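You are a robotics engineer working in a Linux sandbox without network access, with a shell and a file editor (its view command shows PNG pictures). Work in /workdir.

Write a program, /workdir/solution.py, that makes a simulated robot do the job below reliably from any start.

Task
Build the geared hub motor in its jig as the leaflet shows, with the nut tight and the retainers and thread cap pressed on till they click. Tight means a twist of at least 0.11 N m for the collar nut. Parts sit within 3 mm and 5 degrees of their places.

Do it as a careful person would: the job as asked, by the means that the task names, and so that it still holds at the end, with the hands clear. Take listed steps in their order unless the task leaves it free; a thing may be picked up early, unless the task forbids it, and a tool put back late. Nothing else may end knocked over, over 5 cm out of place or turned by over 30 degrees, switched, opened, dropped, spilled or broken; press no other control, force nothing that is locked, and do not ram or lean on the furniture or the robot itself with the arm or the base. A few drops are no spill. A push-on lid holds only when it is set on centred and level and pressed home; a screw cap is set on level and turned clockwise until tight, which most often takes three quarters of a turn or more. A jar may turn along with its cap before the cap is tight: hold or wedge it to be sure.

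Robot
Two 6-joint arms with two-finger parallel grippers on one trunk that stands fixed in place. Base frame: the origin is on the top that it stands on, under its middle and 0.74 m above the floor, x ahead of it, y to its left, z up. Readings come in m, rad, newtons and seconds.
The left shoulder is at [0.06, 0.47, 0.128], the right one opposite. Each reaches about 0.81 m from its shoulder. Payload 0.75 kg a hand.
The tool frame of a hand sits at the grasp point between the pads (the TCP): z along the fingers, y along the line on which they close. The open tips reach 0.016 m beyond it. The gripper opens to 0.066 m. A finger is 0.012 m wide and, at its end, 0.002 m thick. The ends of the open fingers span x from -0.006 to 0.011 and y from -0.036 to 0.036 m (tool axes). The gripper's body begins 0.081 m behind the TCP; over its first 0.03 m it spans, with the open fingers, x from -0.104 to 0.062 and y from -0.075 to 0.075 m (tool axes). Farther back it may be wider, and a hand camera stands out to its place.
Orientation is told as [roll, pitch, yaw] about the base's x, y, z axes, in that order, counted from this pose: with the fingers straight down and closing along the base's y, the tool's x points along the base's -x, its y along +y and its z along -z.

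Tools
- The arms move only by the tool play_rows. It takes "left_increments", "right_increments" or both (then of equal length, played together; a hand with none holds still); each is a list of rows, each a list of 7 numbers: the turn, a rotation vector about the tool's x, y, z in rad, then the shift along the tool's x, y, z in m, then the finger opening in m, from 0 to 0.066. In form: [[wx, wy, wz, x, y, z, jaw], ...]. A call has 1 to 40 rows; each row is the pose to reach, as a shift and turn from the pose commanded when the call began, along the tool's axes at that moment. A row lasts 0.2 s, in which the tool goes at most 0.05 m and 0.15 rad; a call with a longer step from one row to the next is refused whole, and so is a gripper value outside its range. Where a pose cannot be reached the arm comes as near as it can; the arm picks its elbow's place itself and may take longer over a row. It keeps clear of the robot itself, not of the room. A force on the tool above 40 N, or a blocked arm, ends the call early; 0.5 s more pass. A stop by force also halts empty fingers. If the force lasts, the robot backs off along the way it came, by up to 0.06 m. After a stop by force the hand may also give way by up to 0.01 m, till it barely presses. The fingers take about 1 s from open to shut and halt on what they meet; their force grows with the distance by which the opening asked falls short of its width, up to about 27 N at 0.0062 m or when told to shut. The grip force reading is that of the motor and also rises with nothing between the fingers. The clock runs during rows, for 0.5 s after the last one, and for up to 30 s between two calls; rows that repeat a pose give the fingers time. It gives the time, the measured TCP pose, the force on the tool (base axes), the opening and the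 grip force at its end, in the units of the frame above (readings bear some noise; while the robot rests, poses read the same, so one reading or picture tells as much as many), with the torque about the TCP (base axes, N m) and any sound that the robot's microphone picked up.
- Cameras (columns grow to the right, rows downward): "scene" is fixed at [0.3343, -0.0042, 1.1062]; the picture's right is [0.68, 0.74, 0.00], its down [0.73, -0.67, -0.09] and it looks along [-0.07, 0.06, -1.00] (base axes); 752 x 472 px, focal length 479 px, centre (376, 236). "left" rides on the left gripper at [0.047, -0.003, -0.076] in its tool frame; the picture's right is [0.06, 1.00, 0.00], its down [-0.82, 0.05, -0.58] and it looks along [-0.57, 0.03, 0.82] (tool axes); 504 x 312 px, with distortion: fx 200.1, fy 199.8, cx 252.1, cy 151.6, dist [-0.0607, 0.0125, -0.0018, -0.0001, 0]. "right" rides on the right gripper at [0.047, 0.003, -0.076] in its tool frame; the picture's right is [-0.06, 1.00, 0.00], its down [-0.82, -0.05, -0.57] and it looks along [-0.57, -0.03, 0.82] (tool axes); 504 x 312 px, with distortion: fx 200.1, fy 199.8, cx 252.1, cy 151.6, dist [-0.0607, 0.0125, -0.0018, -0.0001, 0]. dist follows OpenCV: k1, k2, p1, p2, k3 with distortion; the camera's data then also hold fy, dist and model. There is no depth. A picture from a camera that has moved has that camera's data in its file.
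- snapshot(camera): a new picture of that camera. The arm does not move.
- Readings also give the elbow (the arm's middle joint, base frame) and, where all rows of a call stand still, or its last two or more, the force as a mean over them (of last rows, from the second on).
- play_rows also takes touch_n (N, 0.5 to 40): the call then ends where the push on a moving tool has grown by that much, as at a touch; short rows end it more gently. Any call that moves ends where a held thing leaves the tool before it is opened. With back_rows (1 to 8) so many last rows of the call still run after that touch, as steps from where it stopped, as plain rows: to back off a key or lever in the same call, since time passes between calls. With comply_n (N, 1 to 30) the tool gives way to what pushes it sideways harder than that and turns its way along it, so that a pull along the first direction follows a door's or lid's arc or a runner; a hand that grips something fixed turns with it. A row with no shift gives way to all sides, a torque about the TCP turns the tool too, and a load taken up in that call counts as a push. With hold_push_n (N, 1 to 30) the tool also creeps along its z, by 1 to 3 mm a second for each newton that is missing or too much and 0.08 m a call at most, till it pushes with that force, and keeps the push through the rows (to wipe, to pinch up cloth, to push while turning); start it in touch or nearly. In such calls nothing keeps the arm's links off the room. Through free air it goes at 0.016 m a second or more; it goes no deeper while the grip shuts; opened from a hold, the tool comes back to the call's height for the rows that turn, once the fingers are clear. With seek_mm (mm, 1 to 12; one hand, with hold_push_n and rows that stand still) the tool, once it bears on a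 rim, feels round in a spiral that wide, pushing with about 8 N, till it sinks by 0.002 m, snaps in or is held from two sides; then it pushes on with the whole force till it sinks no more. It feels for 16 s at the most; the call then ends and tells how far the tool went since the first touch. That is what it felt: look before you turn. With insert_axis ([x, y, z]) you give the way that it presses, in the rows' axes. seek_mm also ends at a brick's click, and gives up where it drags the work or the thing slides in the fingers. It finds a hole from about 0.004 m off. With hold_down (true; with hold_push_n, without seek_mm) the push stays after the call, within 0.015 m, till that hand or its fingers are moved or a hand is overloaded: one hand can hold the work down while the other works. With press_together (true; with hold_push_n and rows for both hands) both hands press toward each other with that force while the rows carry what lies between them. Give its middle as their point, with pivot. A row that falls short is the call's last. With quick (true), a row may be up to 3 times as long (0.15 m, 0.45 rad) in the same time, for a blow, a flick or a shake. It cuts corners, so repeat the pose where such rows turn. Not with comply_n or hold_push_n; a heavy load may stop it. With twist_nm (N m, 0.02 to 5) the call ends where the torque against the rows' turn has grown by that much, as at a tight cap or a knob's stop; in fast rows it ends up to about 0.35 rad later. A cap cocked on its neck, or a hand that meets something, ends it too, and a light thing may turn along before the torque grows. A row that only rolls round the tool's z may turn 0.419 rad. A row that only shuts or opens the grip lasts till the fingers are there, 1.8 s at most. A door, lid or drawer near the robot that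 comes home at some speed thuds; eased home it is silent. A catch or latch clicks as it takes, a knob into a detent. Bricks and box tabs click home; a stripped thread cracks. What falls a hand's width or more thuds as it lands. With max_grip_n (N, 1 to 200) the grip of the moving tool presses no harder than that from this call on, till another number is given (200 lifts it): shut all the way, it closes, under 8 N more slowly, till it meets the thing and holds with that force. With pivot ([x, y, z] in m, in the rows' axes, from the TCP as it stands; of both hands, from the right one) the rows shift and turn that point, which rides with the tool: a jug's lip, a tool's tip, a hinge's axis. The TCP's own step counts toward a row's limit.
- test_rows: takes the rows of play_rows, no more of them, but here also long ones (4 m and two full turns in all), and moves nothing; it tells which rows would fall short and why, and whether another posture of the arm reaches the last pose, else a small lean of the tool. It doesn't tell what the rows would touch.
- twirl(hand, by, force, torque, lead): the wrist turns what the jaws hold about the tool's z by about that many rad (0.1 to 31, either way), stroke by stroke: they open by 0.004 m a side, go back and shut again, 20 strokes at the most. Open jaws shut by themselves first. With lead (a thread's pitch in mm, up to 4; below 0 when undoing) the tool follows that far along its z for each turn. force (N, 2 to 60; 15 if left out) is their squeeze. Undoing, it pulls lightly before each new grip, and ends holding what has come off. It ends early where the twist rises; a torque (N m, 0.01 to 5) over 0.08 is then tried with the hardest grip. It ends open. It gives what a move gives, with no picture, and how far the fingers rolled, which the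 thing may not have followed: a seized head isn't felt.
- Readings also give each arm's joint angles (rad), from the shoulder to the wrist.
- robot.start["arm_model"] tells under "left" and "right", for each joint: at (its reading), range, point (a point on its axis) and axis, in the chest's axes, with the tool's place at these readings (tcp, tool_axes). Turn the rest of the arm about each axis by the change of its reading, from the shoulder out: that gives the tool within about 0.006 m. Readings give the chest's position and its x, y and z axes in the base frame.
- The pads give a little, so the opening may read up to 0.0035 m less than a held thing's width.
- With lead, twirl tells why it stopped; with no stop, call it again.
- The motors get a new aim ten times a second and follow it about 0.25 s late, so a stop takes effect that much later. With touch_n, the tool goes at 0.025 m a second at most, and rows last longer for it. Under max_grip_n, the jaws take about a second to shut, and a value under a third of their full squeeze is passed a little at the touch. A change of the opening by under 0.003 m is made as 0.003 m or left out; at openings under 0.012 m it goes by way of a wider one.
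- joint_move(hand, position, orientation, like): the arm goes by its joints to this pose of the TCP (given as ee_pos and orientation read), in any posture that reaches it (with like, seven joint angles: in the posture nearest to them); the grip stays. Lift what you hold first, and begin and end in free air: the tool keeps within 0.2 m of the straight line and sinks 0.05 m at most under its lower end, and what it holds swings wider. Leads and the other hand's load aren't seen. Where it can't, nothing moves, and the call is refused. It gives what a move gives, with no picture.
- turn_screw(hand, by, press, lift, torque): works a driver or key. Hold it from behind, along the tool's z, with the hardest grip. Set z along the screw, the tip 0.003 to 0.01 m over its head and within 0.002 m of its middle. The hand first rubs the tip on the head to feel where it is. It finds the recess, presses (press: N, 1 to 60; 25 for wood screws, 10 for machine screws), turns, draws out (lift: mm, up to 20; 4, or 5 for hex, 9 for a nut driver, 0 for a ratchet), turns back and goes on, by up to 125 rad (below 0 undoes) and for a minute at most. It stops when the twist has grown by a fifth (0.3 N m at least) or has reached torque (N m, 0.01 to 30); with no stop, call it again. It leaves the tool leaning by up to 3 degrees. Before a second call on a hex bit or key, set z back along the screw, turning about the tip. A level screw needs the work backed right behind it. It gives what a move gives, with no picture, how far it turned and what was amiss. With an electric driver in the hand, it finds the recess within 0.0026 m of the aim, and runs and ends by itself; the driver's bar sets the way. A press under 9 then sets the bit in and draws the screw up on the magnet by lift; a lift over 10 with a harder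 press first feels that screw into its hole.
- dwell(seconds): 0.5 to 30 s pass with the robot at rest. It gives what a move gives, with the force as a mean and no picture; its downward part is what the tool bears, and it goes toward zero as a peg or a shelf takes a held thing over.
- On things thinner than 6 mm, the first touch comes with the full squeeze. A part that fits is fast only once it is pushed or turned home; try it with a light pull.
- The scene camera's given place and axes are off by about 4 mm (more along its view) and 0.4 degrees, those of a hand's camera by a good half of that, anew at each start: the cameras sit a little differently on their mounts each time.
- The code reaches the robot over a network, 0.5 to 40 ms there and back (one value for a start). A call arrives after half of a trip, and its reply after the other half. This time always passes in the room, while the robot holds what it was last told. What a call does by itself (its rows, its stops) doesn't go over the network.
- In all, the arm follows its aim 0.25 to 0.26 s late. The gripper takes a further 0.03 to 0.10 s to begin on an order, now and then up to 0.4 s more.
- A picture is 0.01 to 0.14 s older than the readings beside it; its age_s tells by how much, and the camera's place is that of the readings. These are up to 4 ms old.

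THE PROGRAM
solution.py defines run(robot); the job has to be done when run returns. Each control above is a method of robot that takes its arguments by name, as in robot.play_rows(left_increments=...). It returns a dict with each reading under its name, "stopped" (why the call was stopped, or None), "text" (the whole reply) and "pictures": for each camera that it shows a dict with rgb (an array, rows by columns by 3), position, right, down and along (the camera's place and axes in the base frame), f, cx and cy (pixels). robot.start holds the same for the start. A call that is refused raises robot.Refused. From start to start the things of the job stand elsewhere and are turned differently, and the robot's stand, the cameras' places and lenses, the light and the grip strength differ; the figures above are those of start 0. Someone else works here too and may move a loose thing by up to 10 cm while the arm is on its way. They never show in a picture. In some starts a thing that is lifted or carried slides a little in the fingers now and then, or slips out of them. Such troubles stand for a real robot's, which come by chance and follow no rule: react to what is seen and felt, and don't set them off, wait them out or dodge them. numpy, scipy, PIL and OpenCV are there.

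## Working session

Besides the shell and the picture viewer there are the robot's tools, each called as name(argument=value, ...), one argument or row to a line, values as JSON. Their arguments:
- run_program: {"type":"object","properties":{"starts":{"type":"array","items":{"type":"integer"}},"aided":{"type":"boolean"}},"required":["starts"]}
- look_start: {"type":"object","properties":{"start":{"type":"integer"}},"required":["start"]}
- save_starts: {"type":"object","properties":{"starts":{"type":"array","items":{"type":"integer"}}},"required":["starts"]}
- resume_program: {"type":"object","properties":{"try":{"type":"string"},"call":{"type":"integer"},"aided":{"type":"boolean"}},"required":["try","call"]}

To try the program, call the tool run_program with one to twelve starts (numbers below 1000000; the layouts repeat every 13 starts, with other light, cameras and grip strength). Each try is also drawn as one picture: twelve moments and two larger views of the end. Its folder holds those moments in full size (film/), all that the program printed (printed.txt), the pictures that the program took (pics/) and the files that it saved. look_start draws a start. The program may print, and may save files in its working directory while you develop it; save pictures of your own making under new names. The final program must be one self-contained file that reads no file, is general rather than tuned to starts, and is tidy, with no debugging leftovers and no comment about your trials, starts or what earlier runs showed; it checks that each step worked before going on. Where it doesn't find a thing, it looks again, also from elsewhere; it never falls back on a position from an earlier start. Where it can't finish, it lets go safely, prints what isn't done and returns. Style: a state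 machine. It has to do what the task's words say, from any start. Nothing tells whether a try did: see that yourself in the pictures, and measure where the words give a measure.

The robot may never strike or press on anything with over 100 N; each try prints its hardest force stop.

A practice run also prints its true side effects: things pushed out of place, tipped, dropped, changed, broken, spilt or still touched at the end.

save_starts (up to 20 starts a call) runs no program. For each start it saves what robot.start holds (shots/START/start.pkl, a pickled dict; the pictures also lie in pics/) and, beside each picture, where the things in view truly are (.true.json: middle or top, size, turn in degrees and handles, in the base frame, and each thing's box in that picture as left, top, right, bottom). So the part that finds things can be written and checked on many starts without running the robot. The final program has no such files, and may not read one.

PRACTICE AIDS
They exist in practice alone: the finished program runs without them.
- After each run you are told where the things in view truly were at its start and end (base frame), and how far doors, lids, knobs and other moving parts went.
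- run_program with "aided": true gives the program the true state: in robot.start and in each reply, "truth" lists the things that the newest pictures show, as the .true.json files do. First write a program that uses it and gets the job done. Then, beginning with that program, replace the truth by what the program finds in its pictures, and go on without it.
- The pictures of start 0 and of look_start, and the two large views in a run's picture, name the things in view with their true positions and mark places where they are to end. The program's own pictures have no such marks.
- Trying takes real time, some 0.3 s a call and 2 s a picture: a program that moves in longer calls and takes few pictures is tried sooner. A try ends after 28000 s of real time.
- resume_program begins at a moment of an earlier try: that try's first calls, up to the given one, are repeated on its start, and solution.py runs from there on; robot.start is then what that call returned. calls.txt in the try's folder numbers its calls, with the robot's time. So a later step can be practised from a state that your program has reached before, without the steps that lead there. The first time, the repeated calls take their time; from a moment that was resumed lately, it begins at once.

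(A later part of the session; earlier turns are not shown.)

```bash
cd /workdir && cat src/50_arm* src/60_job*
```

```text
# ---------------------------------------------------------------- moving an arm

OPEN = 0.066
FRICTION_BAND = np.array([2.1, 10.5, 7.5, 2.5, 3.5, 2.2]) * 1e-3
JOINT_LAG = np.array([0, -6, 0, 0, 9, 0]) * 1e-3
JOINT_SAG = np.array([0, -1.8, -5.5, -2, -4.5, 0]) * 1e-3
START_SAG = np.array([0, 0, 10, 0, 0, 0]) * MM
JOINT_STIFFNESS = np.array([150, 250, 190, 55, 100, 20])
ROW_SHIFT, ROW_TURN = 0.035, 0.11
ARM_SPAN = 0.606
WRIST = np.array([0, 0, -0.2])
SAFE_GAP = 9 * MM
WAIST_GAP = 0.125
BENCH_FRONT = 0.33
NO_LOAD = np.zeros((0, 4))


class Setback(Exception):
    """A step did not work as planned."""


def strides(a, b, shift, twist):
    """How many steps of a given shift and turn lie between two poses."""
    step = b.minus(a)
    return max(np.linalg.norm(step[:3]) / shift, np.linalg.norm(step[3:]) / twist)


def way_length(a, b):
    """About how far the hand's parts move between two stances."""
    return np.linalg.norm((b - a) * [0.5, 1, 1, 0.15, 0.15, 0.15]) + 0.15 * abs((b - a)[[0, 3]].sum())


def find_way(start, end, allowed, leans):
    """Stances from start to end with only allowed ones between them, or None. Two trees grow if no simple way is free."""

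    def free(a, b):
        knots = np.linspace(a, b, int(way_length(a, b) / 0.012) + 3)[1:]
        return all(allowed(knot) for knot in knots[np.argsort(np.arange(len(knots))[::-1] % 5, kind="stable")])

    def branch(tree, index):
        return [] if index < 0 else [tree[index][0], *branch(tree, tree[index][1])]

    def grow(tree, target, limit):
        index = int(np.argmin([way_length(node, target) for node, _ in tree]))
        base = tree[index][0]
        count = int(way_length(base, target) / 0.04) + 1
        for n in range(1, min(count, limit) + 1):
            node = base + (target - base) * n / count
            if not free(tree[index][0], node):
                return index, False
            tree.append((node, index))
            index = len(tree) - 1
        return index, count <= limit

    def shortened(way):
        skip = next(n for n in range(len(way) - 1, 0, -1) if n == 1 or free(way[0], way[n]))
        return [way[0], *(shortened(way[skip:]) if skip < len(way) - 1 else way[-1:])]

    if free(start, end):
        return [start, end]
    for lift in np.arange(0, 0.09, 0.02):
        top = max(start[2], end[2]) + lift
        way = [start, *(np.r_[stance[:2], top, stance[3:]] for stance in (start, end) if stance[2] < top), end]
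        if all(map(free, way, way[1:])):
            return shortened(way)
    chance = np.random.default_rng(0)
    low, high = np.minimum(start, end), np.maximum(start, end)
    trees = [(start, -1)], [(end, -1)]
    for attempt in range(600):
        spread = min(0.3 + attempt / 100, 2)
        target = chance.uniform(np.r_[low[:5] - spread * np.array([0.3, 0.15, 0, 0.5, 0]), min(low[5], *leans)],
                                np.r_[high[:5] + spread * np.array([0.3, 0.05, 0.12, 0.5, 0]), max(high[5], *leans)])
        side = attempt % 2
        tips = {side: grow(trees[side], target, 4)[0]}
        tips[1 - side], met = grow(trees[1 - side], trees[side][tips[side]][0], 99)
        if met:
            return shortened(shortened(branch(trees[1], tips[1])[::-1] + branch(trees[0], tips[0])[1:])[::-1])
    return None


class Slack:
    """How far each joint rests from its aim: a sag, a lag and a band of friction to either side (a Kalman filter)."""

    def __init__(self, model):
        self.model = model
        self.state = np.c_[JOINT_LAG, FRICTION_BAND]
        self.doubt = np.tile(np.diag([4e-3, 1e-3]) ** 2, (6, 1, 1))

    def lead(self, q, side=0):
        return JOINT_SAG * self.model.weight_torques(q) + self.state[:, 0] + side * self.state[:, 1]

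    def learn(self, q, lead, side, travel):
        self.doubt[:, 0, 0] += 1e-3 ** 2 + (0.005 * travel) ** 2
        self.doubt[:, 1, 1] += (0.0005 * travel) ** 2
        surprise = lead - self.lead(q, side)
        for joint in np.flatnonzero(side):
            mix = np.array([1, side[joint]])
            gain = self.doubt[joint] @ mix / (mix @ self.doubt[joint] @ mix + 2e-3 ** 2)
            self.state[joint] += gain * surprise[joint]
            self.doubt[joint] -= np.outer(gain, mix @ self.doubt[joint])
        self.state[:, 1] = np.clip(self.state[:, 1], 0.5 * FRICTION_BAND, 2 * FRICTION_BAND)


class Arm:
    """One arm with its gripper and camera. Goals are true poses of the hand."""

    def __init__(self, robot, hand):
        self.robot, self.hand = robot, hand
        self.sounds = []
        self.model = ArmModel(robot.start, hand)
        self.shoulder = self.model.points[1]
        self.note(robot.start)
        self.model.mount = self.read.inverse() @ View(robot.start["pictures"][hand]).read
        self.model.fingers = self.model.mount.inverse()
        hanging = self.read.moved(START_SAG + np.r_[0, 0, 0, 0.017 * np.cross(heading(self.bearing(self.read.p)), UP)])
        self.aim = self.model.solve(hanging, self.q)[0]
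        self.slack = Slack(self.model)
        self.jaw = OPEN
        self.load = NO_LOAD
        self.bench_colour = None

    def note(self, reply):
        self.reply = {key: value for key, value in reply.items() if key != "pictures"}
        angles = reply[self.hand + "_orientation"]
        self.read = Pose(reply[self.hand + "_ee_pos"], Rotation.from_euler("xyz", angles).as_matrix() @ FINGERS_DOWN)
        self.q = self.model.solve(self.read, np.array(reply[self.hand + "_joint angles"])[JOINTS])[0]
        self.width = reply[self.hand + "_gripper_width"]
        self.force, self.torque = (np.array(reply[self.hand + name]) for name in ("_ft_force", "_wrist_torque"))
        if reply.get("heard"):
            self.sounds.append(str(reply["heard"]))

    @property
    def pose(self):
        return self.model.true_hand(self.q)

    def bearing(self, point):
        return np.arctan2(point[1] - self.shoulder[1], point[0] - self.shoulder[0])

    def joints_for(self, goal, near=None):
        return self.model.solve(goal, self.q if near is None else near, self.model.true_hand)[0]

    def spans(self, goal, slack=1.0):
        return 0.16 < np.linalg.norm(goal.apply(WRIST) - self.shoulder) < ARM_SPAN - slack * 0.011

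    def posture(self, goal, posts, slack=1.0):
        """Rough joint angles for a pose, if they keep some slack to the arm's limits and its links off the posts."""
        if not self.spans(goal, slack):
            return None
        q, elbow, wrist = self.model.rough_joints(goal)
        low, high = self.model.limits.T
        if (q < low + slack * 0.08).any() or (q > high - slack * 0.08).any() or q[4] < 0.2 + slack * 0.2 or abs(q[3]) > 2:
            return None
        links = np.vstack([np.linspace(elbow, wrist, 9), np.linspace(self.shoulder, elbow, 9)[4:]])
        return q if gaps(balls(links - elbow, 0.036), Pose(elbow), posts).min() > slack * 4 * MM else None

    def waist_gap(self, pose):
        """How far the hand keeps from the axis of its own arm's foot."""
        cloud = hand_balls(OPEN)
        points = pose.apply(cloud[:, :3]) - at_height(self.shoulder, 0)
        beside = (points[:, 2] > 0.035) & (points[:, 2] < 0.2)
        return (np.hypot(*points[beside, :2].T) - cloud[beside, 3]).min(initial=1)

    def rows(self, aims):
        origin = self.model.forward(self.aim).inverse()
        steps = [origin @ self.model.forward(aim) for aim in aims]
        return {self.hand + "_increments": [[*turn_of(step.R).tolist(), *step.p.tolist(), float(self.jaw)] for step in steps]}

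    def may_go(self, goal):
        """Whether the robot would let the hand go to a nearby pose."""
        return "every row is in reach" in self.robot.test_rows(**self.rows([self.joints_for(goal)]))["text"]

    def play(self, aims, **options):
        """Send joint aims as rows."""
        path = [self.aim]
        for aim in aims:
            count = int(strides(self.model.forward(path[-1]), self.model.forward(aim), 0.046, 0.14)) + 1
            path += list(np.linspace(path[-1], aim, count + 1)[1:])
        for first in range(1, len(path), 40):
            self.note(self.robot.play_rows(**self.rows(path[first:first + 40]), **options))
            self.aim = path[first:first + 40][-1]
            if self.reply["stopped"]:
                self.aim = self.q
                raise Setback(f"the {self.hand} arm was stopped: {self.reply['stopped']}")
            if "out of reach" in self.reply["text"]:
                self.aim = self.q + self.slack.lead(self.q)
                raise Setback(f"the {self.hand} arm fell short")

    def ease(self):
        """Stay where the hand is, without pushing."""
        aim = self.q + self.slack.lead(self.q)
        self.play([(self.aim + aim) / 2, aim])

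    def follow(self, path, learn=True):
        """Run through joint angles, aiming beyond each joint's friction in the way that it goes."""
        start, last, side, aims = self.q, self.q, np.zeros(6), []
        for q in path:
            moving = np.abs(q - last) > 5e-4
            side, last = np.where(moving, np.sign(q - last), side), np.where(moving, q, last)
            aims.append(q + self.slack.lead(q, side))
        self.play(aims)
        if learn:
            self.slack.learn(self.q, self.aim - self.q, side, np.abs(self.q - start).max())

    def line(self, goal, stride=0.015, learn=True):
        """Go to a pose on a straight line, by a stride a row."""
        start, path = self.pose, [self.q]
        step = goal.minus(start)
        count = int(strides(start, goal, stride, ROW_TURN)) + 1
        for n in range(1, count + 1):
            path.append(self.joints_for(start.moved(step * n / count), path[-1]))
        self.follow(path[1:], learn)

    def rise(self, by):
        self.line(raised(self.pose, by), 0.01, learn=False)

    def settle(self, goal, point=TIP, across=0.5 * MM, height=1 * MM, tries=6):
        """Bring a point of the hand to its place in the goal; the wrist takes up small misses."""
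        for _ in range(tries):
            pose = self.pose
            miss = np.r_[goal.apply(point) - pose.apply(point), goal.minus(pose)[3:]]
            coarse = abs(miss[2]) > height or np.linalg.norm(miss[3:5]) > 0.9 * DEG
            if not coarse and np.linalg.norm(miss[:2]) < across:
                break
            weight = 1 / np.array([0.1 * MM, 0.1 * MM, 0.5 * MM, 0.4 * DEG, 0.4 * DEG, 1 * DEG])
            free = np.array([1, coarse, coarse, 1, 1, 1])
            J = weight[:, None] * self.model.jacobian(self.q, self.read.apply(point)) * free
            self.follow([self.q + np.linalg.solve(J.T @ J + 1e3 * np.eye(6), J.T @ (weight * miss))])

    def shove(self, start, point, floor, most, least):
        """Push a point of the hand straight down until something sounds, or it bears at the floor or cannot get there."""
        force, stride, fix, heard = 0.0, 0.0, np.zeros(6), len(self.sounds)
        for _ in range(30):
            before = self.pose.apply(point)[2]
            level = raised(start, before - start.apply(point)[2])
            q = self.joints_for(raised(level, -np.clip(before - floor, 0, stride)))
            J = self.model.jacobian(q, self.model.forward(q).apply(point))
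            fix += 0.5 * np.linalg.solve(J, np.r_[level.apply(point) - self.pose.apply(point), level.minus(self.pose)[3:]])
            force += 0 if stride else 4
            side = np.sign(np.linalg.solve(J, [0, 0, -1, 0, 0, 0])) * [0, 1, 1, 0, 0, 0]
            aim = q + self.slack.lead(q, side) + fix - J[2] * force / JOINT_STIFFNESS
            self.play([*np.linspace(self.aim, aim, 4 if stride else 3)[1:], aim])
            z = self.pose.apply(point)[2]
            force = max(0, force - 700 * max(before - z - stride, 0))
            stride = 5 * MM if before - z > 1.2 * MM and z > floor + 1.5 * MM else 0
            enough = least if z < floor + 1 * MM else most
            if len(self.sounds) > heard or (not stride and max(force - 6, self.force[2]) >= enough):
                break
        self.ease()

    def spin(self, by):
        """Turn the hand clockwise, as seen from above, by its last joint alone."""
        step = -np.sign(self.model.jacobian(self.q)[5, 5]) * np.eye(6)[5]
        self.play(self.aim + np.outer(np.linspace(0, by, int(abs(by) / 0.13) + 2)[1:], step))

    def stance(self, pose):
        """A pose as the fingertips' bearing, distance and height, and the hand's twist, roll and lean."""
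        tip = pose.apply(TIP)
        azimuth, roll, pitch = Rotation.from_matrix(pose.R @ FINGERS_DOWN).as_euler("ZXY")
        bearing = self.bearing(tip)
        return np.array([bearing, np.linalg.norm((tip - self.shoulder)[:2]), tip[2], wrap(azimuth - bearing), roll, -pitch])

    def pose_at(self, stance):
        bearing, distance, z, twist, roll, lean = stance
        return hand_at(at_height(self.shoulder + distance * heading(bearing), z), attitude(bearing + twist, lean, roll))

    def gate(self, pose, cloud, posts):
        """The nearby pose by which a tight spot is best entered or left."""
        best, first = pose, gaps(cloud, pose, posts).min()
        if first < 1.5 * SAFE_GAP:
            ways = [UP] + [unit(heading(azimuth_of(pose) + a) + rise * UP) for a in np.arange(12) * 30 * DEG for rise in (0, 1)]
            rated = []
            for way in ways:
                rooms = np.array([gaps(cloud, pose.moved(way * far), posts).min() for far in np.linspace(0.008, 0.048, 6)])
                if rooms.min() > min(first - 1 * MM, SAFE_GAP) and rooms[-1] > first:
                    rated.append((np.minimum(rooms, 2 * SAFE_GAP) @ [1, 1, 1, 1, 1, 5], pose.moved(way * 0.048)))
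            rated.sort(key=lambda entry: -entry[0])
            best = next((gate for _, gate in rated if self.posture(gate, posts, 0.5) is not None), pose)
        return best

    def travel(self, goal, posts, pace=1.0):
        """Go to a pose by a way that keeps clear of the posts and keeps a held part upright."""
        cloud = np.vstack([hand_balls(round(max(self.width, self.jaw), 3)), self.load])

        def allowed(stance):
            pose = self.pose_at(stance)
            return (pose.p[0] < farthest and self.posture(pose, posts, 0.1) is not None
                    and gaps(cloud, pose, posts).min() > least and self.waist_gap(pose) > closest)

        if strides(self.pose, goal, 0.008, 0.03) < 1:
            return self.line(goal)
        leaving, entrance = self.gate(self.pose, cloud, posts), self.gate(goal, cloud, posts)
        least = min(SAFE_GAP, *(gaps(cloud, pose, posts).min() - 1 * MM for pose in (leaving, entrance)))
        closest = min(WAIST_GAP, *(self.waist_gap(pose) - 1 * MM for pose in (leaving, entrance)))
        farthest = max(BENCH_FRONT, leaving.p[0], entrance.p[0]) + 0.01 if len(self.load) else np.inf
        start, end = self.stance(leaving), self.stance(entrance)
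        way = find_way(start, end, allowed, start[5:] if len(self.load) else (-10 * DEG, 30 * DEG))
        if way is None:
            raise Setback(f"no free way for the {self.hand} arm")
        path = [self.q]
        for a, b in zip([self.stance(self.pose), *way], way):
            count = int(way_length(a, b) / ROW_SHIFT / pace) + 4 if way_length(a, b) > 1 * MM else 1
            for share in (1 - np.cos(np.linspace(0, np.pi, count)[1:])) / 2:
                path.append(self.joints_for(self.pose_at(a + share * (b - a)), path[-1]))
        self.follow(path[1:] + path[-1:])
        if entrance is not goal:
            self.line(goal, 0.01)

    def grip(self, jaw, force=200):
        self.jaw = jaw
        self.play([self.aim] * 2, max_grip_n=force)

    def snapshot(self):
        view = View(self.robot.snapshot(camera=self.hand)["pictures"][self.hand])
        view.hand, view.width = self.hand, self.width
        view.q = self.model.solve(view.read @ self.model.mount.inverse(), self.q)[0]
        view.pose = self.model.true_camera(view.q)
        cover_fingers(view, view.pose @ self.model.fingers, self.width)
        bench = view.rgb[bench_mask(view.rgb) > 0]
        if len(bench) > 10000 or self.bench_colour is None:
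            self.bench_colour = np.median(bench, 0)
        view.bench_colour = self.bench_colour
        return view


# ---------------------------------------------------------------- the job (mm and degrees)

@dataclass(frozen=True)
class Grip:
    """How a kind of part is held."""
    width: float                # between the pads
    height: float               # of the fingertips over the part's underside
    spare: float = 14           # by which the jaws open further
    leans: tuple = (0, 10, -10, 20, -20, 30, -30, 40, -40)
    offset: float = 0           # of the fingertips from the part's axis
    roll: float = 0
    heel: float = 0             # by which the part sits behind the middle of the fingertips
    lift: float = 40
    force: float = 200
    facets: int = 15            # the turns at which the jaws can take it
    period: int = 15            # the turns at which it fits its seat
    prod: float = 19            # opening with which the fingertips press on it


GRIPS = {
    "drive cover": Grip(41, 11.5, spare=20, prod=36),
    "bearing": Grip(32, 2.5),
    "axle": Grip(12, 160, spare=30, period=90, prod=4),
    "carrier": Grip(16, 24, leans=(40, 30, 50, -40, -30), period=120, prod=30),
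    "gear": Grip(35, 3, spare=12, leans=(10, 20, 0, 30, -10, 40, -20, -30)),
    "retainer": Grip(14, 3, leans=(10, 20, 0, 30, -10, 40, -20, -30, 50), prod=0),
    "bell": Grip(6, 36, spare=16, offset=42, lift=50, prod=4),
    "stator": Grip(26, 25),
    "shell": Grip(14.5, 64.8, spare=32, leans=(0, 10, -10), offset=50.4, roll=25, prod=4),
    "top cover": Grip(42, 7.5, spare=20, prod=36),
    "seal": Grip(36, 1.5, force=9),
    "spacer": Grip(20, 2, prod=16),
    "washer": Grip(30, -1),
    "nut": Grip(20.2, 4, heel=3, facets=60, prod=16),
    "cap": Grip(18, 3, prod=4),
}


class Fastening(enum.Enum):
    NONE = enum.auto()
    CLICK = enum.auto()
    THREAD = enum.auto()


@dataclass(frozen=True)
class Step:
    """One part's way onto its base, as heights of its underside."""
    kind: str
    base: str
    entry: float                # where it meets what guides it
    let_go: float               # how far the hand takes it
    started: float              # from where on it may be let go
    seat: float
    fastening: Fastening = Fastening.NONE


AXLE_FOOT, AXLE_TOP = 12, 198
THREAD_PITCH = 1.2 * MM
TIGHT = 0.19

STEPS = [
    Step("drive cover", "jig", 44, 40, 42.5, 40),
    Step("bearing", "drive cover", 58, 57, 59.5, 50),
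    Step("axle", "bearing", 60, AXLE_FOOT, 16, AXLE_FOOT),
    Step("carrier", "axle", AXLE_TOP, 63, 68, 63),
    *[Step("gear", "carrier", 92, 73.5, 80, 73.5)] * 3,
    *[Step("retainer", "carrier", 92, 86.5, 89.5, 84.5, Fastening.CLICK)] * 3,
    Step("bell", "axle", AXLE_TOP, 73, 77, 73),
    Step("stator", "axle", AXLE_TOP, 100.5, 106, 100.5),
    Step("shell", "axle", AXLE_TOP, 56.5, 61, 45.5),
    Step("top cover", "axle", AXLE_TOP, 133.4, 136, 133.4),
    Step("bearing", "axle", AXLE_TOP, 191, 195.5, 139.4),
    Step("seal", "axle", AXLE_TOP, 191, 195.5, 149.4),
    Step("spacer", "axle", AXLE_TOP, 160, 192, 158.6),
    Step("washer", "axle", AXLE_TOP, 174, 192, 172.7),
    Step("nut", "axle", AXLE_TOP, 183.6, 190, 176.6, Fastening.THREAD),
    Step("cap", "axle", AXLE_TOP, 191.5, 194, 190.3, Fastening.CLICK),
]

# The things to find, large ones first: their number, the turn after which their outline repeats, and their looks on each rest.
STOCK = {
    "jig": (1, 90, [("jig", 0)]),
    "bell": (1, 0, [("bell", 8), ("bell", 0)]),
    "drive cover": (1, 0, [("drive cover", 0)]),
    "top cover": (1, 0, [("top cover", 0)]),
    "carrier": (1, 120, [("carrier", 0)]),
    "stator": (1, 0, [("stator", 0)]),
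    "axle": (1, 0, []),
    "shell": (1, 20, [("shell", 0)]),
    "gear": (3, 0, [("gear", 0)]),
    "bearing": (2, 0, [("bearing", 0)]),
    "washer": (1, 0, [("washer on stand", 14), ("washer", 0)]),
    "seal": (1, 0, [("seal", 0)]),
    "nut": (1, 60, [("nut", 0)]),
    "spacer": (1, 0, [("spacer", 0)]),
    "cap": (1, 0, [("cap", 0)]),
    "retainer": (3, 0, [("retainer", 0)]),
}
HOLDER_SPAN, HOLDER_TOP = 0.085, 8


class Status(enum.Enum):
    LOOSE = enum.auto()
    HELD = enum.auto()
    FITTED = enum.auto()


class Part:
    """A thing whose place is known."""

    def __init__(self, kind, pose):
        self.kind, self.pose = kind, pose
        self.status = Status.FITTED if kind == "jig" else Status.LOOSE

    @property
    def shape(self):
        return SHAPES[self.kind]

    @property
    def top(self):
        return self.pose.apply(UP * self.shape.height)

    @property
    def stand(self):
        """The part's pose, set upright about the place where it is gripped."""
        rise = UP * GRIPS[self.kind].height * MM
        return upright(self.pose.apply(rise) - rise, yaw_of(self.pose))

    def pins(self):
        return [self.pose @ Pose(at_height(pin * MM, 0)) for pin in PINS] if self.kind == "carrier" else []

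    def pin_posts(self):
        return [post(pin.p, pin.p[2] + PIN_TOP * MM, 4 * MM) for pin in self.pins()]

    def posts(self):
        return [post(self.pose.apply(UP * top), self.pose.p[2] + top, radius) for _, radius, _, top in self.shape.tubes] + self.pin_posts()

    def rest_posts(self):
        """The fixed things that belong to a part where it is first found."""
        point, yaw = self.pose.p, yaw_of(self.pose)
        if self.kind == "jig":
            return [post(point, 0.013, 0.003, (0.073, 0.073), yaw)]
        if self.kind == "axle":
            return [post(point + 0.05 * heading(yaw), 0.008, 0.003, (0.083, 0.029), yaw), post(point, 0.034, 0.003, (0.011, 0.011), yaw),
                    post(point + HOLDER_SPAN * heading(yaw), 0.031, 0.009)]
        if self.kind == "washer" and point[2] > 0.007:
            return [post(point, 0.010, 0.034), post(point, 0.021, 0.006)]
        return []
```

```bash
cd /workdir && cat src/70_cell* src/80_plan*
```

```text
# ---------------------------------------------------------------- what is known of the bench, and how to learn more

# Survey poses of the right hand: x, y, z, azimuth and lean. The left hand takes their mirror images.
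HIGH_VIEWS = [(0.36, -0.40, 0.24, 0, 10), (0.27, -0.27, 0.24, -80, 5), (0.33, -0.12, 0.24, 30, 5), (0.22, -0.10, 0.24, 20, -10),
              (0.20, -0.27, 0.24, 0, -15), (0.15, -0.24, 0.24, 90, 10), (0.17, -0.20, 0.24, 150, 10)]
LOW_VIEWS = [(0.20, -0.08, 0.15, 140, -5), (0.27, -0.02, 0.15, 90, 0), (0.30, -0.13, 0.17, 30, -25), (0.24, -0.33, 0.12, 80, -20),
             (0.25, -0.27, 0.14, 175, -10), (0.22, -0.40, 0.15, 170, 0), (0.33, -0.27, 0.14, -50, -10), (0.30, -0.40, 0.17, 10, -25)]
PARKED = HIGH_VIEWS[0]
VIEW_GAP = 0.015
SIGHT_LINE = np.array([-np.sin(18 * DEG), 0, np.cos(18 * DEG)])
LEAST_LIKENESS, LEAST_SUPPORT = 0.6, 0.25


def survey_pose(hand, x, y, z, azimuth, lean):
    side = 1 if hand == "right" else -1
    return Pose([x, side * y, z], attitude(side * azimuth * DEG, lean * DEG))


def nearest_views(views, point, count=5):
    """The views that show a point largest and most from above."""
    seeing = [view for view in views if view.sees(point[None], 15)[0] and view.pose.p[2] > point[2]]
    return sorted(seeing, key=lambda view: np.linalg.norm(view.pose.p - point) ** 2 / (view.pose.p - point)[2])[:count]


def standing_freedom(kind, shift):
    """How a part that stands on its rest may differ from a guess; the axle leans in its holder."""
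    if kind == "axle":
        return freedom([shift / 2, shift / 2, 0], [1 * DEG, 1 * DEG, 0])
    return freedom([shift, shift, 0], [0, 0, STOCK[kind][1] / 24 * DEG])


class Cell:
    """The arms, the map of the bench and the parts on it."""

    def __init__(self, robot):
        self.arms = {hand: Arm(robot, hand) for hand in HANDS}
        self.bench = BenchMap({hand: arm.model for hand, arm in self.arms.items()})
        self.parts, self.rests = [], {}

    def having(self, kind, *statuses):
        return [part for part in self.parts if part.kind == kind and (not statuses or part.status in statuses)]

    def missing(self):
        return [kind for kind, (count, *_) in STOCK.items() if len(self.having(kind)) < count]

    def posts(self, but=None):
        standing = [part for part in self.parts if part is not but and part.status is not Status.HELD]
        return np.array([*FIXED_POSTS, *itertools.chain(*self.rests.values(), *(part.posts() for part in standing))])

    def outline_of(self, *parts):
        """The visible outline of parts that move as one with the first of them."""
        riders = [(part, parts[0].pose.inverse() @ part.pose) for part in parts]
        others = [(other, other.pose) for other in self.parts
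                  if other not in parts and np.linalg.norm((other.pose.p - parts[0].pose.p)[:2]) < 0.15]

        def outline(view, pose):
            pieces = []
            for part, place in riders:
                own = part.shape.outline(view, pose @ place)
                pieces.append(Outline(place.apply(own.points), own.tangents @ place.R.T, own.contrasts))
            whole = Outline.join(pieces)
            for other, where in others + [(part, pose @ place) for part, place in riders if len(riders) > 1]:
                whole = whole.only(~other.shape.hides(where.local(pose.apply(whole.points)), where.local(view.pose.p)))
            return whole

        return outline

    # ---- looking

    def look(self, arm):
        view = arm.snapshot()
        if self.bench.views:
            self.bench.locate(view)
        return view

    def park(self, arm):
        arm.travel(survey_pose(arm.hand, *PARKED), self.posts())

    def make_way_for(self, arm):
        for other in self.arms.values():
            if other is not arm and np.linalg.norm(other.pose.p - survey_pose(other.hand, *PARKED).p) > 0.03:
                self.park(other)

    def can_view_from(self, arm, pose):
        posts = self.posts()
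        return (arm.posture(pose, posts) is not None and gaps(hand_balls(OPEN), pose, posts).min() > VIEW_GAP
                and arm.waist_gap(pose) > WAIST_GAP)

    def vantages(self, arm, point, distance, count):
        """Poses from which an arm's camera sees a point from different sides."""
        found = {}
        for swing in (-38, 38, 0, -70, 70, -110, 110, -150, 150):
            for lean, further in itertools.product((15, 25, 0, 35, 45, -15), (0, 0.02, 0.04)):
                R = attitude(arm.bearing(point) + swing * DEG, lean * DEG)
                pose = hand_at(point, R, CAMERA_ON_HAND + (distance + further) * SIGHT_LINE)
                if len(found) < count and self.can_view_from(arm, pose):
                    found[swing] = pose
                    break
        poses = [found[swing] for swing in sorted(found)]
        return min(poses, poses[::-1], key=lambda order: sum(strides(arm.pose, pose, 0.1, 1) for pose in order[:1]))

    def sight(self, point, distance, arm=None, count=2):
        """Views of a point, if possible with the given arm."""
        arms = sorted(self.arms.values(), key=lambda other: (other is not arm, np.linalg.norm(other.shoulder - point)))
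        for arm in arms:
            poses = self.vantages(arm, point, distance, count)
            if len(poses) > 1:
                self.make_way_for(arm)
                arm.jaw = OPEN
                return [self.view_from(arm, pose) for pose in poses]
        raise Setback("no arm can look there")

    def view_from(self, arm, pose):
        arm.travel(pose, self.posts())
        return self.look(arm)

    def sweep(self, stations, shift=(0, 0, 0)):
        """Views of the whole bench; each station is raised as far as the things below it need."""
        views = []
        for arm in self.arms.values():
            self.make_way_for(arm)
            arm.jaw = OPEN
            for station in stations:
                poses = (raised(survey_pose(arm.hand, *station).moved(shift), rise) for rise in np.arange(0, 0.11, 0.02))
                pose = next((pose for pose in poses if self.can_view_from(arm, pose)), None)
                if pose:
                    views.append(self.view_from(arm, pose))
        return views

    def calibrate(self, views):
        """Learn the map, the arms' errors and the fingers' places from the survey's views."""
        self.bench.calibrate(views)
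        for arm in self.arms.values():
            own = [view for view in views if view.hand == arm.hand]
            arm.model.fingers, support = find_fingers(own, arm.model.mount, OPEN)
            if support < LEAST_SUPPORT:
                raise Setback(f"the {arm.hand} camera does not show its fingers")

    # ---- taking stock

    def is_free(self, kind, point):
        """Whether a part could stand at a point."""
        taken = np.array([*FIXED_POSTS, *itertools.chain(*(part.posts() for part in self.parts))])
        return gaps_aside(point[0], point[1], taken).min() > 0.6 * SHAPES[kind].radius - 4 * MM

    def fit_standing(self, part, views):
        """Fit a part that stands on its rest within some millimetres of its known place."""
        period = STOCK[part.kind][1] * DEG
        guesses = [part.pose @ upright((0, 0, 0), yaw) for yaw in np.unique(np.arange(-6, 6) * period / 12)]
        return best_fit(views, self.outline_of(part), guesses, standing_freedom(part.kind, 3 * MM))

    def likely_places(self, kind, tints):
        """Poses at which the colours suggest a part, with their likeness."""
        if kind == "axle":
            bells = [bell.pose.p for bell in self.having("bell", Status.LOOSE) if bell.pose.p[2] > 0]
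            ways = [tints.palest_way(bell, 0.05, 0.115, HOLDER_TOP) for bell in bells]
            return [(upright(bell + HOLDER_SPAN * heading(way), way + np.pi), 1.0) for bell, way in zip(bells, ways)]
        count, _, looks = STOCK[kind]
        return [(Pose(point), likeness) for look, base in looks for point, likeness in tints.places(look, base, count + 5)
                if likeness > LEAST_LIKENESS and self.is_free(kind, point)]

    def take_stock(self, views, low=BENCH_LOW, high=BENCH_HIGH):
        """Find the missing parts by their colours, and place them by their outlines."""
        tints = TintMap(views, low, high)
        for kind in self.missing():
            found = []
            for pose, likeness in self.likely_places(kind, tints):
                part = Part(kind, pose)
                near = nearest_views(views, part.top)
                if kind == "shell":
                    part.pose = best_fit(near, self.outline_of(part), [pose], freedom([0.02, 0.02, 0]), 4000).pose
                fit = self.fit_standing(part, near)
                if fit.support > LEAST_SUPPORT:
                    found.append((likeness + fit.support, Part(kind, fit.pose)))
            for _, part in sorted(found, key=lambda entry: -entry[0]):
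                if kind in self.missing() and self.is_free(kind, part.pose.p):
                    self.parts.append(part)
                    self.rests.setdefault(kind, part.rest_posts())

    def recount(self, views):
        self.parts, self.rests = [], {}
        self.take_stock(views)

    # ---- following the parts

    def fit_held(self, part, hand, view):
        """Fit a part that hangs in the fingers, where it may have swung or slid."""
        offset = GRIPS[part.kind].offset > 0
        lever = part.pose.p - hand.apply(TIP - [0, 0, 0.004])
        outline = part.shape.outline
        kept = best_fit([view], outline, [part.pose], freedom([0.5 * MM, 0.2 * MM, 0.5 * MM], [(1 + 2 * offset) * DEG, 3 * DEG, 1 * DEG], hand.R, lever))
        slid = best_fit([view], outline, [part.pose], freedom([3 * MM, 0.2 * MM, 3 * MM], [(1 + 2 * offset) * DEG, 8 * DEG, 1 * DEG], hand.R, lever), 3000)
        return slid if slid.support > kept.support + 0.1 else kept

    def follow(self, parts, views, loose):
        """Fit parts that move as one, and move them if the views support it."""
        fit = best_fit(views, self.outline_of(*parts), [parts[0].pose], loose)
        if fit.support > LEAST_SUPPORT:
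            change = fit.pose @ parts[0].pose.inverse()
            for part in parts:
                part.pose = change @ part.pose
        return fit

    def follow_axle(self, views):
        """The axle has some play in the jig, and all that is on it leans with it."""
        for axle in self.having("axle", Status.FITTED):
            before = axle.pose
            self.follow([axle], views, freedom([0.3 * MM, 0.3 * MM, 0], [0.6 * DEG, 0.6 * DEG, 0]))
            for part in self.parts:
                if part.status is Status.FITTED and part is not axle and part.pose.p[2] > 0.06:
                    part.pose = axle.pose @ before.inverse() @ part.pose

    def follow_carrier(self, views):
        """The carrier turns freely on the axle, with all that is on its pins."""
        parts = [part for kind in ("carrier", "gear", "retainer") for part in self.having(kind, Status.FITTED)]
        self.follow(parts, views, freedom([0.7 * MM, 0.7 * MM, 0], [0, 0, 5 * DEG]))


# ---------------------------------------------------------------- choosing an arm and a grip

TURNS = np.arange(0, 360, 15)
HOVER = 12 * MM
NUT_AXIS = np.array([1.0, -0.4, 16]) * MM


@dataclass
class Plan:
    """A way to take a part to its seat: the part's pose in the hand, and its turn on the seat."""
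    merit: float
    arm: Arm
    part: Part
    hold: Pose
    seat: Pose
    spin: float

    @property
    def grasp(self):
        return self.part.stand @ self.hold.inverse()

    def hand(self, z, twist=0.0):
        """The hand's pose that has the part's underside at a height on the seat's axis."""
        return self.seat @ upright(UP * (z - self.seat.p[2]), self.spin + twist) @ self.hold.inverse()


def opening(kind):
    return min(OPEN, (GRIPS[kind].width + GRIPS[kind].spare) * MM)


def hold_of(kind, lean, side):
    """A part's pose in the hand that grips it with a lean, and on one side if it is gripped by its wall."""
    grip = GRIPS[kind]
    tips = np.array([0, side * grip.offset * MM, grip.height * MM + TIP[0] * abs(np.sin(lean))])
    return hand_at(tips, attitude(0, lean, -side * grip.roll * DEG), TIP - [grip.heel * MM, 0, 0]).inverse()


def holds_of(kind):
    """The holds to try for a kind of part, each with a cost."""
    grip = GRIPS[kind]
    return [(hold_of(kind, lean * DEG, side), 0.015 * abs(lean - grip.leans[0]))
            for lean in grip.leans for side in ((1, -1) if grip.offset else (1,))]


def merit_of(arm, poses, posts, width):
    """How well an arm can take its hand through poses: room for the hand, and an easy posture. Minus infinity if it cannot."""
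    if not all(arm.spans(pose) for pose in poses):
        return -np.inf
    cloud = hand_balls(width)
    margin = 1.2 * MM + 0.045 * np.linalg.norm(cloud[:, [0, 2]] - TIP[[0, 2]], axis=1)
    rooms = np.full(len(cloud), 2.0)
    for pose in poses[::-1]:
        rooms = np.minimum(rooms, gaps(cloud, pose, posts) / margin)
        if rooms.min() < 0.7:
            return -np.inf
    postures = [arm.posture(pose, posts) for pose in (poses[0], poses[-1])]
    waist = arm.waist_gap(poses[-1])
    if any(q is None for q in postures) or waist < 0.1:
        return -np.inf
    q = postures[0]
    stretch = np.linalg.norm(poses[0].apply(WRIST) - arm.shoulder)
    strain = (0.1 * abs(q[5]) + 0.25 * abs(q[3]) + 0.6 * max(0.9 - q[4], 0)
              + 40 * max(WAIST_GAP - waist, 0) + 15 * max(stretch - 0.57, 0))
    return 0.7 * (rooms.min() + rooms[cloud[:, 2] < 0.009].min()) - strain


def merits_by_turn(arm, hold, frames, posts, width, every=15):
    """For each turn of a held part about its axis, the merit of taking it through some frames."""
    hands = [upright((0, 0, 0), angle * DEG) @ hold.inverse() for angle in TURNS]
    return np.array([-np.inf if angle % every else merit_of(arm, [frame @ hand for frame in frames], posts, width)
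                     for angle, hand in zip(TURNS, hands)])


class Planner:
    """Chooses arms, grips and turns from what the cell knows."""

    def __init__(self, cell):
        self.cell = cell
        self.barred = []

    def seats(self, step):
        """The free seats of a step, with their z along the part's way in."""
        base = self.cell.having(step.base, Status.FITTED)[-1]
        if step.base == "carrier":
            filled = [part.pose.p for part in self.cell.having(step.kind, Status.FITTED)]
            frames = [pin for pin in base.pins() if all(np.linalg.norm((pin.p - point)[:2]) > 0.02 for point in filled)]
        elif step.kind == "axle":
            frames = [upright(base.pose.p, yaw_of(self.cell.having("jig")[0].pose))]
        elif step.kind == "carrier":
            gears = np.mean([gear.pose.p for gear in self.cell.having("gear")], 0)
            arm = min(self.cell.arms.values(), key=lambda arm: np.linalg.norm(arm.shoulder - gears))
            frames = [base.pose @ upright((0, 0, 0), arm.bearing(base.pose.p) + np.pi - yaw_of(base.pose))]
        else:
            frames = [base.pose]
        return [frame @ Pose(UP * (step.seat * MM - frame.p[2])) for frame in frames]

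    def takes(self, arm, part, hold):
        grip = GRIPS[part.kind]
        posts = np.array([*self.cell.posts(part), *part.pin_posts()])
        merits = merits_by_turn(arm, hold, [raised(part.stand, grip.lift * MM), part.stand], posts, opening(part.kind), grip.facets)
        for n, angle in enumerate(TURNS):
            hand = part.stand @ upright((0, 0, 0), angle * DEG) @ hold.inverse()
            merits[n] -= 2 * sum(strides(hand, pose, 0.03, 20 * DEG) < 1 for pose in self.barred)
        return merits

    def puts(self, arm, hold, step, seat):
        heights = np.linspace(step.entry * MM + HOVER, step.let_go * MM, 3)
        return merits_by_turn(arm, hold, [seat @ Pose(UP * (z - seat.p[2])) for z in heights], self.cell.posts(), opening(step.kind))

    def plans(self, step, parts, seats):
        """The best plan, if there is one, for each pair of a part and a seat."""
        best, keyed = {}, (TURNS[:, None] - TURNS) % GRIPS[step.kind].period == 0
        for arm, (hold, cost) in itertools.product(self.cell.arms.values(), holds_of(step.kind)):
            takes = [self.takes(arm, part, hold) for part in parts]
            if np.max(takes) == -np.inf:
                continue
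            puts = [self.puts(arm, hold, step, seat) for seat in seats]
            for (i, take), (j, put) in itertools.product(enumerate(takes), enumerate(puts)):
                merits = np.where(keyed, np.minimum(take[:, None], put) + 0.3 * (take[:, None] + put) - cost, -np.inf)
                a, b = TURNS[list(np.unravel_index(merits.argmax(), merits.shape))] * DEG
                if merits.max() > (best[i, j].merit if (i, j) in best else -np.inf):
                    best[i, j] = Plan(merits.max(), arm, parts[i], hold @ upright((0, 0, 0), -a), seats[j], b - a)
        return best

    def plan(self, step):
        """The plan for a step. Where there are several parts and seats, the hardest pair of their best matching goes first."""
        parts, seats = self.cell.having(step.kind, Status.LOOSE), self.seats(step)
        best = self.plans(step, parts, seats)
        places = np.arange(max(len(parts), len(seats))) % len(seats)
        matchings = [sorted((best[pair] for pair in enumerate(order) if pair in best), key=lambda plan: plan.merit)
                     for order in itertools.permutations(places)]
        chosen = max(matchings, key=lambda plans: (len(plans), sum(-np.exp(-plan.merit) for plan in plans)))
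        return chosen[0] if chosen else None

    def turn_anew(self, plan, step):
        """Choose the held part's turn on its seat again, for the hold that it now has."""
        aligned = plan.hold @ upright((0, 0, 0), -plan.spin)
        merits = self.puts(plan.arm, aligned, step, plan.seat)
        merits = np.where(TURNS % GRIPS[step.kind].period == 0, merits + 0.5 * (TURNS == 0), -np.inf)
        plan.spin += TURNS[merits.argmax()] * DEG
        return merits.max() > -np.inf

    def prod(self, part, floor, clear):
        """An arm, its pose with the fingertips on a part's top, and the point of the hand that then bears."""
        grip, options = GRIPS[part.kind], []
        frames = [Pose(at_height(part.top, z)) for z in (clear, (clear + floor) / 2, floor)]
        for arm, lean in itertools.product(self.cell.arms.values(), (0, 10, -10, 20, -20, 30)):
            point = TIP + [TIP[0] * np.sign(lean), 0, 0]
            hold = hand_at(np.array([0, grip.offset * MM, 0]), attitude(0, lean * DEG), point).inverse()
            others = np.array([row for row in self.cell.posts(part) if row[2] > floor + 1 * MM or np.linalg.norm(row[:2] - part.top[:2]) > 0.07])
            merits = merits_by_turn(arm, hold, frames, others, grip.prod * MM)
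            for angle, merit in zip(TURNS, merits):
                pose = upright(part.top, angle * DEG) @ hold.inverse()
                options.append((merit - 0.03 * abs(lean) - 0.05 * strides(arm.pose, pose, 0.05, 1), arm, pose, point))
        merit, *choice = max(options, key=lambda option: option[0])
        if merit == -np.inf:
            raise Setback(f"no arm can press on the {part.kind}")
        return choice

    def wrench(self, nut):
        """The arm that can best stand upright over the nut."""
        def merit(arm):
            poses = [hand_at(nut.top + UP * rise, attitude(arm.bearing(nut.top)), NUT_AXIS) for rise in (0.015, -0.008)]
            return merit_of(arm, poses, self.cell.posts(nut), opening("nut"))

        arm = max(self.cell.arms.values(), key=merit)
        if merit(arm) == -np.inf:
            raise Setback("no arm can stand upright over the nut")
        return arm
```

```bash
cd /workdir && cat exp/trace.py && cat dev.py && cat build.py && cat devlib.py 2>/dev/null | head -80
```

```text
# ---- development harness: logging, tiles, checkpoints
NAMES={'drive cover':'drive cover','sealed bearing':'bearing','long axle':'axle','planet carrier':'carrier','planet gear':'gear','rotor bell':'bell','small stator':'stator','hub shell':'shell','top cover':'top cover','dust seal':'seal','brass spacer':'spacer','thick washer':'washer','gear retainer':'retainer','collar nut':'nut','thread cap':'cap'}
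class T: B=None; map=None; shots=[]; events=[]; t0=time.time(); fits=[]; last=None
def to_map(p):
    if T.map is None: return np.array(p,float)
    return T.map.apply(p)
def truth_of(view,kind,near):
    c=[t for t in getattr(view,'truth',None) or [] if NAMES.get(t['name'])==kind]
    if not c: return None
    return min(c,key=lambda t:np.linalg.norm(to_map(t['centre'])-near))
_snap=Arm.snapshot
def snapshot(self):
    v=_snap(self); v.truth=self.robot.rec[-1][2].get('truth'); v.n=self.robot.n; T.last=v; return v
Arm.snapshot=snapshot
_locate=BenchMap.locate
def locate(self,view):
    before=view.pose; r=_locate(self,view)
    log('    look',view.hand,'#%d'%view.n,'n%d'%r[0],'jump',view.pose.minus(before)[:3]*1000,'left',view.pose.minus(self.models[view.hand].true_camera(view.q))[:3]*1000); return r
BenchMap.locate=locate
_outline_of=Cell.outline_of
def outline_of(self,*parts):
    f=_outline_of(self,*parts); f.kind=parts[0].kind; return f
Cell.outline_of=outline_of
_best=best_fit
def best_fit(views,outline_of,guesses,loose,tries=600):
    fit=_best(views,outline_of,guesses,loose,tries); B=T.B
    if B.state in (State.SURVEY,) or not views: return fit
    kind=getattr(outline_of,'kind',None) or [k for k,s in SHAPES.items() if s is outline_of.__self__][0]
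    sh=SHAPES[kind]; c=fit.pose.apply(UP*sh.height/2); t=truth_of(views[-1],kind,c); g=min(guesses,key=lambda g:np.linalg.norm(fit.pose.minus(g)*[1,1,1,.01,.01,.01])); d=fit.pose.minus(g)
    log('    fit',kind,'s%.2f'%fit.support,'n%d'%fit.count,'at',np.round(fit.pose.p*1000,1),'d',np.round(d[:3]*1000,1),np.round(d[3:]/DEG,1),'tilt %.1f'%(tilt_of(fit.pose)/DEG),'' if t is None else 'ERR %s tilt %s'%(np.round((c-to_map(t['centre']))*1000,1),t['tilt']))
    T.fits.append(dict(step=B.done,state=B.state.name,kind=kind,pose=fit.pose,guess=g,support=fit.support,views=[v.n for v in views],truth=t and dict(t,centre=to_map(t['centre'])),tries=tries,hand=views[0].pose@B.cell.arms[views[0].hand].model.fingers))
    for v in views:
        if not any(v is s for s in T.shots): T.shots.append(v)
    return fit
_play=Arm.play
def play(self,aims,**k):
    n=len(self.sounds)
    try: _play(self,aims,**k)
    finally:
        B=T.B; txt=''
        if B.plan is not None and B.plan.arm is self and B.state.name in ('GRASP','ALIGN','INSERT','RELEASE','PRESS','TIGHTEN','RECOVER'):
            if B.part.status is Status.HELD: h=B.carried(); txt='part %s tilt %.1f'%(np.round(B.plan.seat.local(h.p)*[1e3,1e3,0]+[0,0,h.p[2]*1e3],1),tilt_of(B.plan.seat.inverse()@h)/DEG)
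            else: p=self.pose.apply(TIP); txt='tip %s'%np.round((p-at_height(B.part.pose.p,0))*1e3,1)
            log('      %d'%self.robot.n,txt,'F',self.force,'T %.2f'%self.torque[2],'w %.1f'%(self.width*1e3),self.sounds[n:] or '')
        elif self.sounds[n:]: log('      heard',self.sounds[n:])
Arm.play=play
def wrapped(name):
    f=getattr(Builder,name)
    def g(self):
        if name=='choose' and self.visits[State.CHOOSE]==1: checkpoint(self)
        log(name.upper(),self.done,STEPS[min(self.done,len(STEPS)-1)].kind,'call',self.robot.n,'t %.0f'%self.robot.rec[-1][2].get('time_s',0) if self.robot.rec else '','real %.0f'%(time.time()-T.t0))
        try: r=f(self)
        except (Setback,self.robot.Refused) as e:
            log('  SETBACK',e); T.events.append('%d%s:%s'%(self.done,name[:4],str(e)[-45:])); raise
        if name=='survey': after_survey(self)
        if name=='choose' and r is State.REACH:
            p=self.plan; a=p.arm.stance(p.grasp); b=p.arm.stance(p.hand(p.seat.p[2])); log('  plan',p.arm.hand,'m%.1f'%p.merit,'at',np.round(p.part.pose.p*1e3),'lean %.0f twist %.0f -> %.0f'%(a[5]/DEG,a[3]/DEG,b[3]/DEG))
        if r is State.SEARCH and name!='choose' or (name,r)==('insert',State.ALIGN) or name=='search' or (name=='press' and self.visits[State.PRESS]>1): T.events.append('%d%s'%(self.done,name[:4]))
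        if name=='search': log('  missing',self.cell.missing(),'truth',[(t['name'],t['centre'],t['tilt']) for t in (T.last.truth or []) if NAMES.get(t['name'])==self.step.kind])
        return r
    setattr(Builder,name,g)
for _s in State:
    wrapped(_s.name.lower())
def after_survey(B):
    tr={}
    for name,k,o in B.robot.rec:
        for t in o.get('truth') or []: tr[t['name'],round(t['centre'][0],2),round(t['centre'][1],2)]=t
    log('  parts',[(p.kind,*np.round(p.pose.p[:2]*1e3).astype(int).tolist()) for p in B.cell.parts],'missing',B.cell.missing())
    pairs=[(t['centre'][:2],p.pose.p[:2]) for t in tr.values() for p in B.cell.having(NAMES.get(t['name'])) if np.linalg.norm(p.pose.p[:2]-t['centre'][:2])<.018 and p.kind not in('axle','shell')]
    if len(pairs)>4:
        a,b=np.array(pairs).transpose(1,0,2); ca,cb=a.mean(0),b.mean(0); a0,b0=a-ca,b-cb; ang=np.arctan2((a0[:,0]*b0[:,1]-a0[:,1]*b0[:,0]).sum(),(a0*b0).sum()); R=turn(UP*ang); sc=np.linalg.norm(b0)/np.linalg.norm(a0); R[:2]*=sc
        T.map=Pose(np.r_[cb,0]-R@np.r_[ca,0],R); log('  map',T.map.p*1e3,ang/DEG,'scale %.4f'%sc,'rms',np.std(T.map.apply(np.c_[a,0*a[:,0]])[:,:2]-b)*1e3)
def slim(v):
    v=copy.copy(v); v.blurred=None; return v
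def checkpoint(B):
    full=B.cell.bench.views; B.cell.bench.views=[slim(v) for v in full]
    for v in B.cell.bench.views: v.rgb=v.covered=None; v.looks=v.looks.astype(np.float32)
    dump('ck%02d.pkl'%B.done,(B,B.robot.n,T.map)); B.cell.bench.views=full
def save_shots():
    out={}
    for v in T.shots:
        w=slim(v); w.rgb=cv2.imencode('.png',v.rgb)[1]; w.covered=cv2.imencode('.png',v.covered)[1]; w.stains=w.looks=None; out[v.n]=w
    dump('fits.pkl',(T.fits,out))
RESUME=None; UNTIL=99
def run(robot):
    robot=Spy(robot)
    try:
        if RESUME:
            B,robot.n,T.map=undump(RESUME,robot); B.visits[State.CHOOSE]=0
            for a in B.cell.arms.values(): assert np.abs(np.array(robot.start[a.hand+'_ee_pos'])-a.read.p).max()<.004,'replay diverged'
        else: B=Builder(robot)
        T.B=B; del STEPS[UNTIL:]; B.run()
    except Exception:
        import traceback; print(traceback.format_exc()[-500:]); log(traceback.format_exc())
    save_shots(); print('calls',robot.n,'real %.0f'%(time.time()-T.t0),' '.join(T.events)[-600:])
import glob,pickle,json,sys,time
for f in sorted(glob.glob('/workdir/src/[1-9]*.py')): exec(compile(open(f).read(),f,'exec'))
from tools import sheet,save,load,truth
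exec(open('/workdir/devlib.py').read().replace("open('log.txt', 'w')","sys.stdout"))
np.set_printoptions(precision=2,suppress=True,linewidth=170)
NAMES={'drive cover':'drive cover','sealed bearing':'bearing','long axle':'axle','planet carrier':'carrier','planet gear':'gear','rotor bell':'bell','small stator':'stator','hub shell':'shell','top cover':'top cover','dust seal':'seal','brass spacer':'spacer','thick washer':'washer','gear retainer':'retainer','collar nut':'nut','thread cap':'cap'}
import sys,glob
src=''.join(open(p).read() for p in sorted(glob.glob('/workdir/src/[1-9]*.py')))
if len(sys.argv)>1: src+=open('/workdir/devlib.py').read()+open('/workdir/exp/trace.py').read()+'\n'+'\n'.join(a for a in sys.argv[2:])+'\n'
compile(src,'solution.py','exec'); open('/workdir/solution.py','w').write(src); print(len(src.splitlines()),'lines')


# ---- development only
import pickle, time, sys, os
np.set_printoptions(precision=2, suppress=True, linewidth=200)
_LOG = open('log.txt', 'w')
def log(*a): print(*a, file=_LOG, flush=True)
class Spy:
    def __init__(s, robot): s.r = robot; s.start = robot.start; s.n = 0; s.Refused = robot.Refused; s.rec = []
    def __getattr__(s, name):
        def f(**k):
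            o = getattr(s.r, name)(**k); s.n += 1
            s.rec.append((name, k, {a: b for a, b in o.items() if a != 'pictures'}))
            return o
        return f
class _P(pickle.Pickler):
    def persistent_id(s, o): return 'robot' if isinstance(o, Spy) else None
    def reducer_override(s, o):
        if isinstance(o, View): o.blurred = None
        if isinstance(o, type) and globals().get(o.__name__) is o and o.__module__ == Pose.__module__: return (eval, (o.__name__,))
        return NotImplemented
def dump(path, obj):
    with open(path, 'wb') as f: _P(f).dump(obj)
def undump(path, spy=None):
    class U(pickle.Unpickler):
        def persistent_load(s, i): return spy
        def find_class(s, m, n):
            if n == 'eval': return lambda k: globals()[k]
            return super().find_class(m, n)
    return U(open(path, 'rb')).load()
def overlay(v, shape, pose, size=330, pad=1.2, extra=(), centre=None, r=None):
    c = pose.apply([0, 0, shape.height / 2]) if centre is None else centre; u = v.pixels(c)
    r = (r or np.hypot(shape.radius, shape.height / 2)) * 200 / v.pose.local(c)[2] * pad
    g = np.stack(np.meshgrid(np.linspace(r, -r, size), np.linspace(r, -r, size)), -1) + u
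    im = sample(v.rgb, g, cv2.INTER_CUBIC)[..., ::-1].copy()
    for (sh, P), col in zip([(shape, pose)] + list(extra), [(255, 0, 255), (255, 255, 0), (0, 128, 255)]):
        o = sh.outline(v, P)
        if len(o.points):
            for p in v.pixels(P.apply(o.points)): cv2.circle(im, tuple(np.int32(np.clip((r - (p - u)) / 2 / r * (size - 1), -999, 999) * 16)), 16, col, -1, cv2.LINE_AA, 4)
    return im
```

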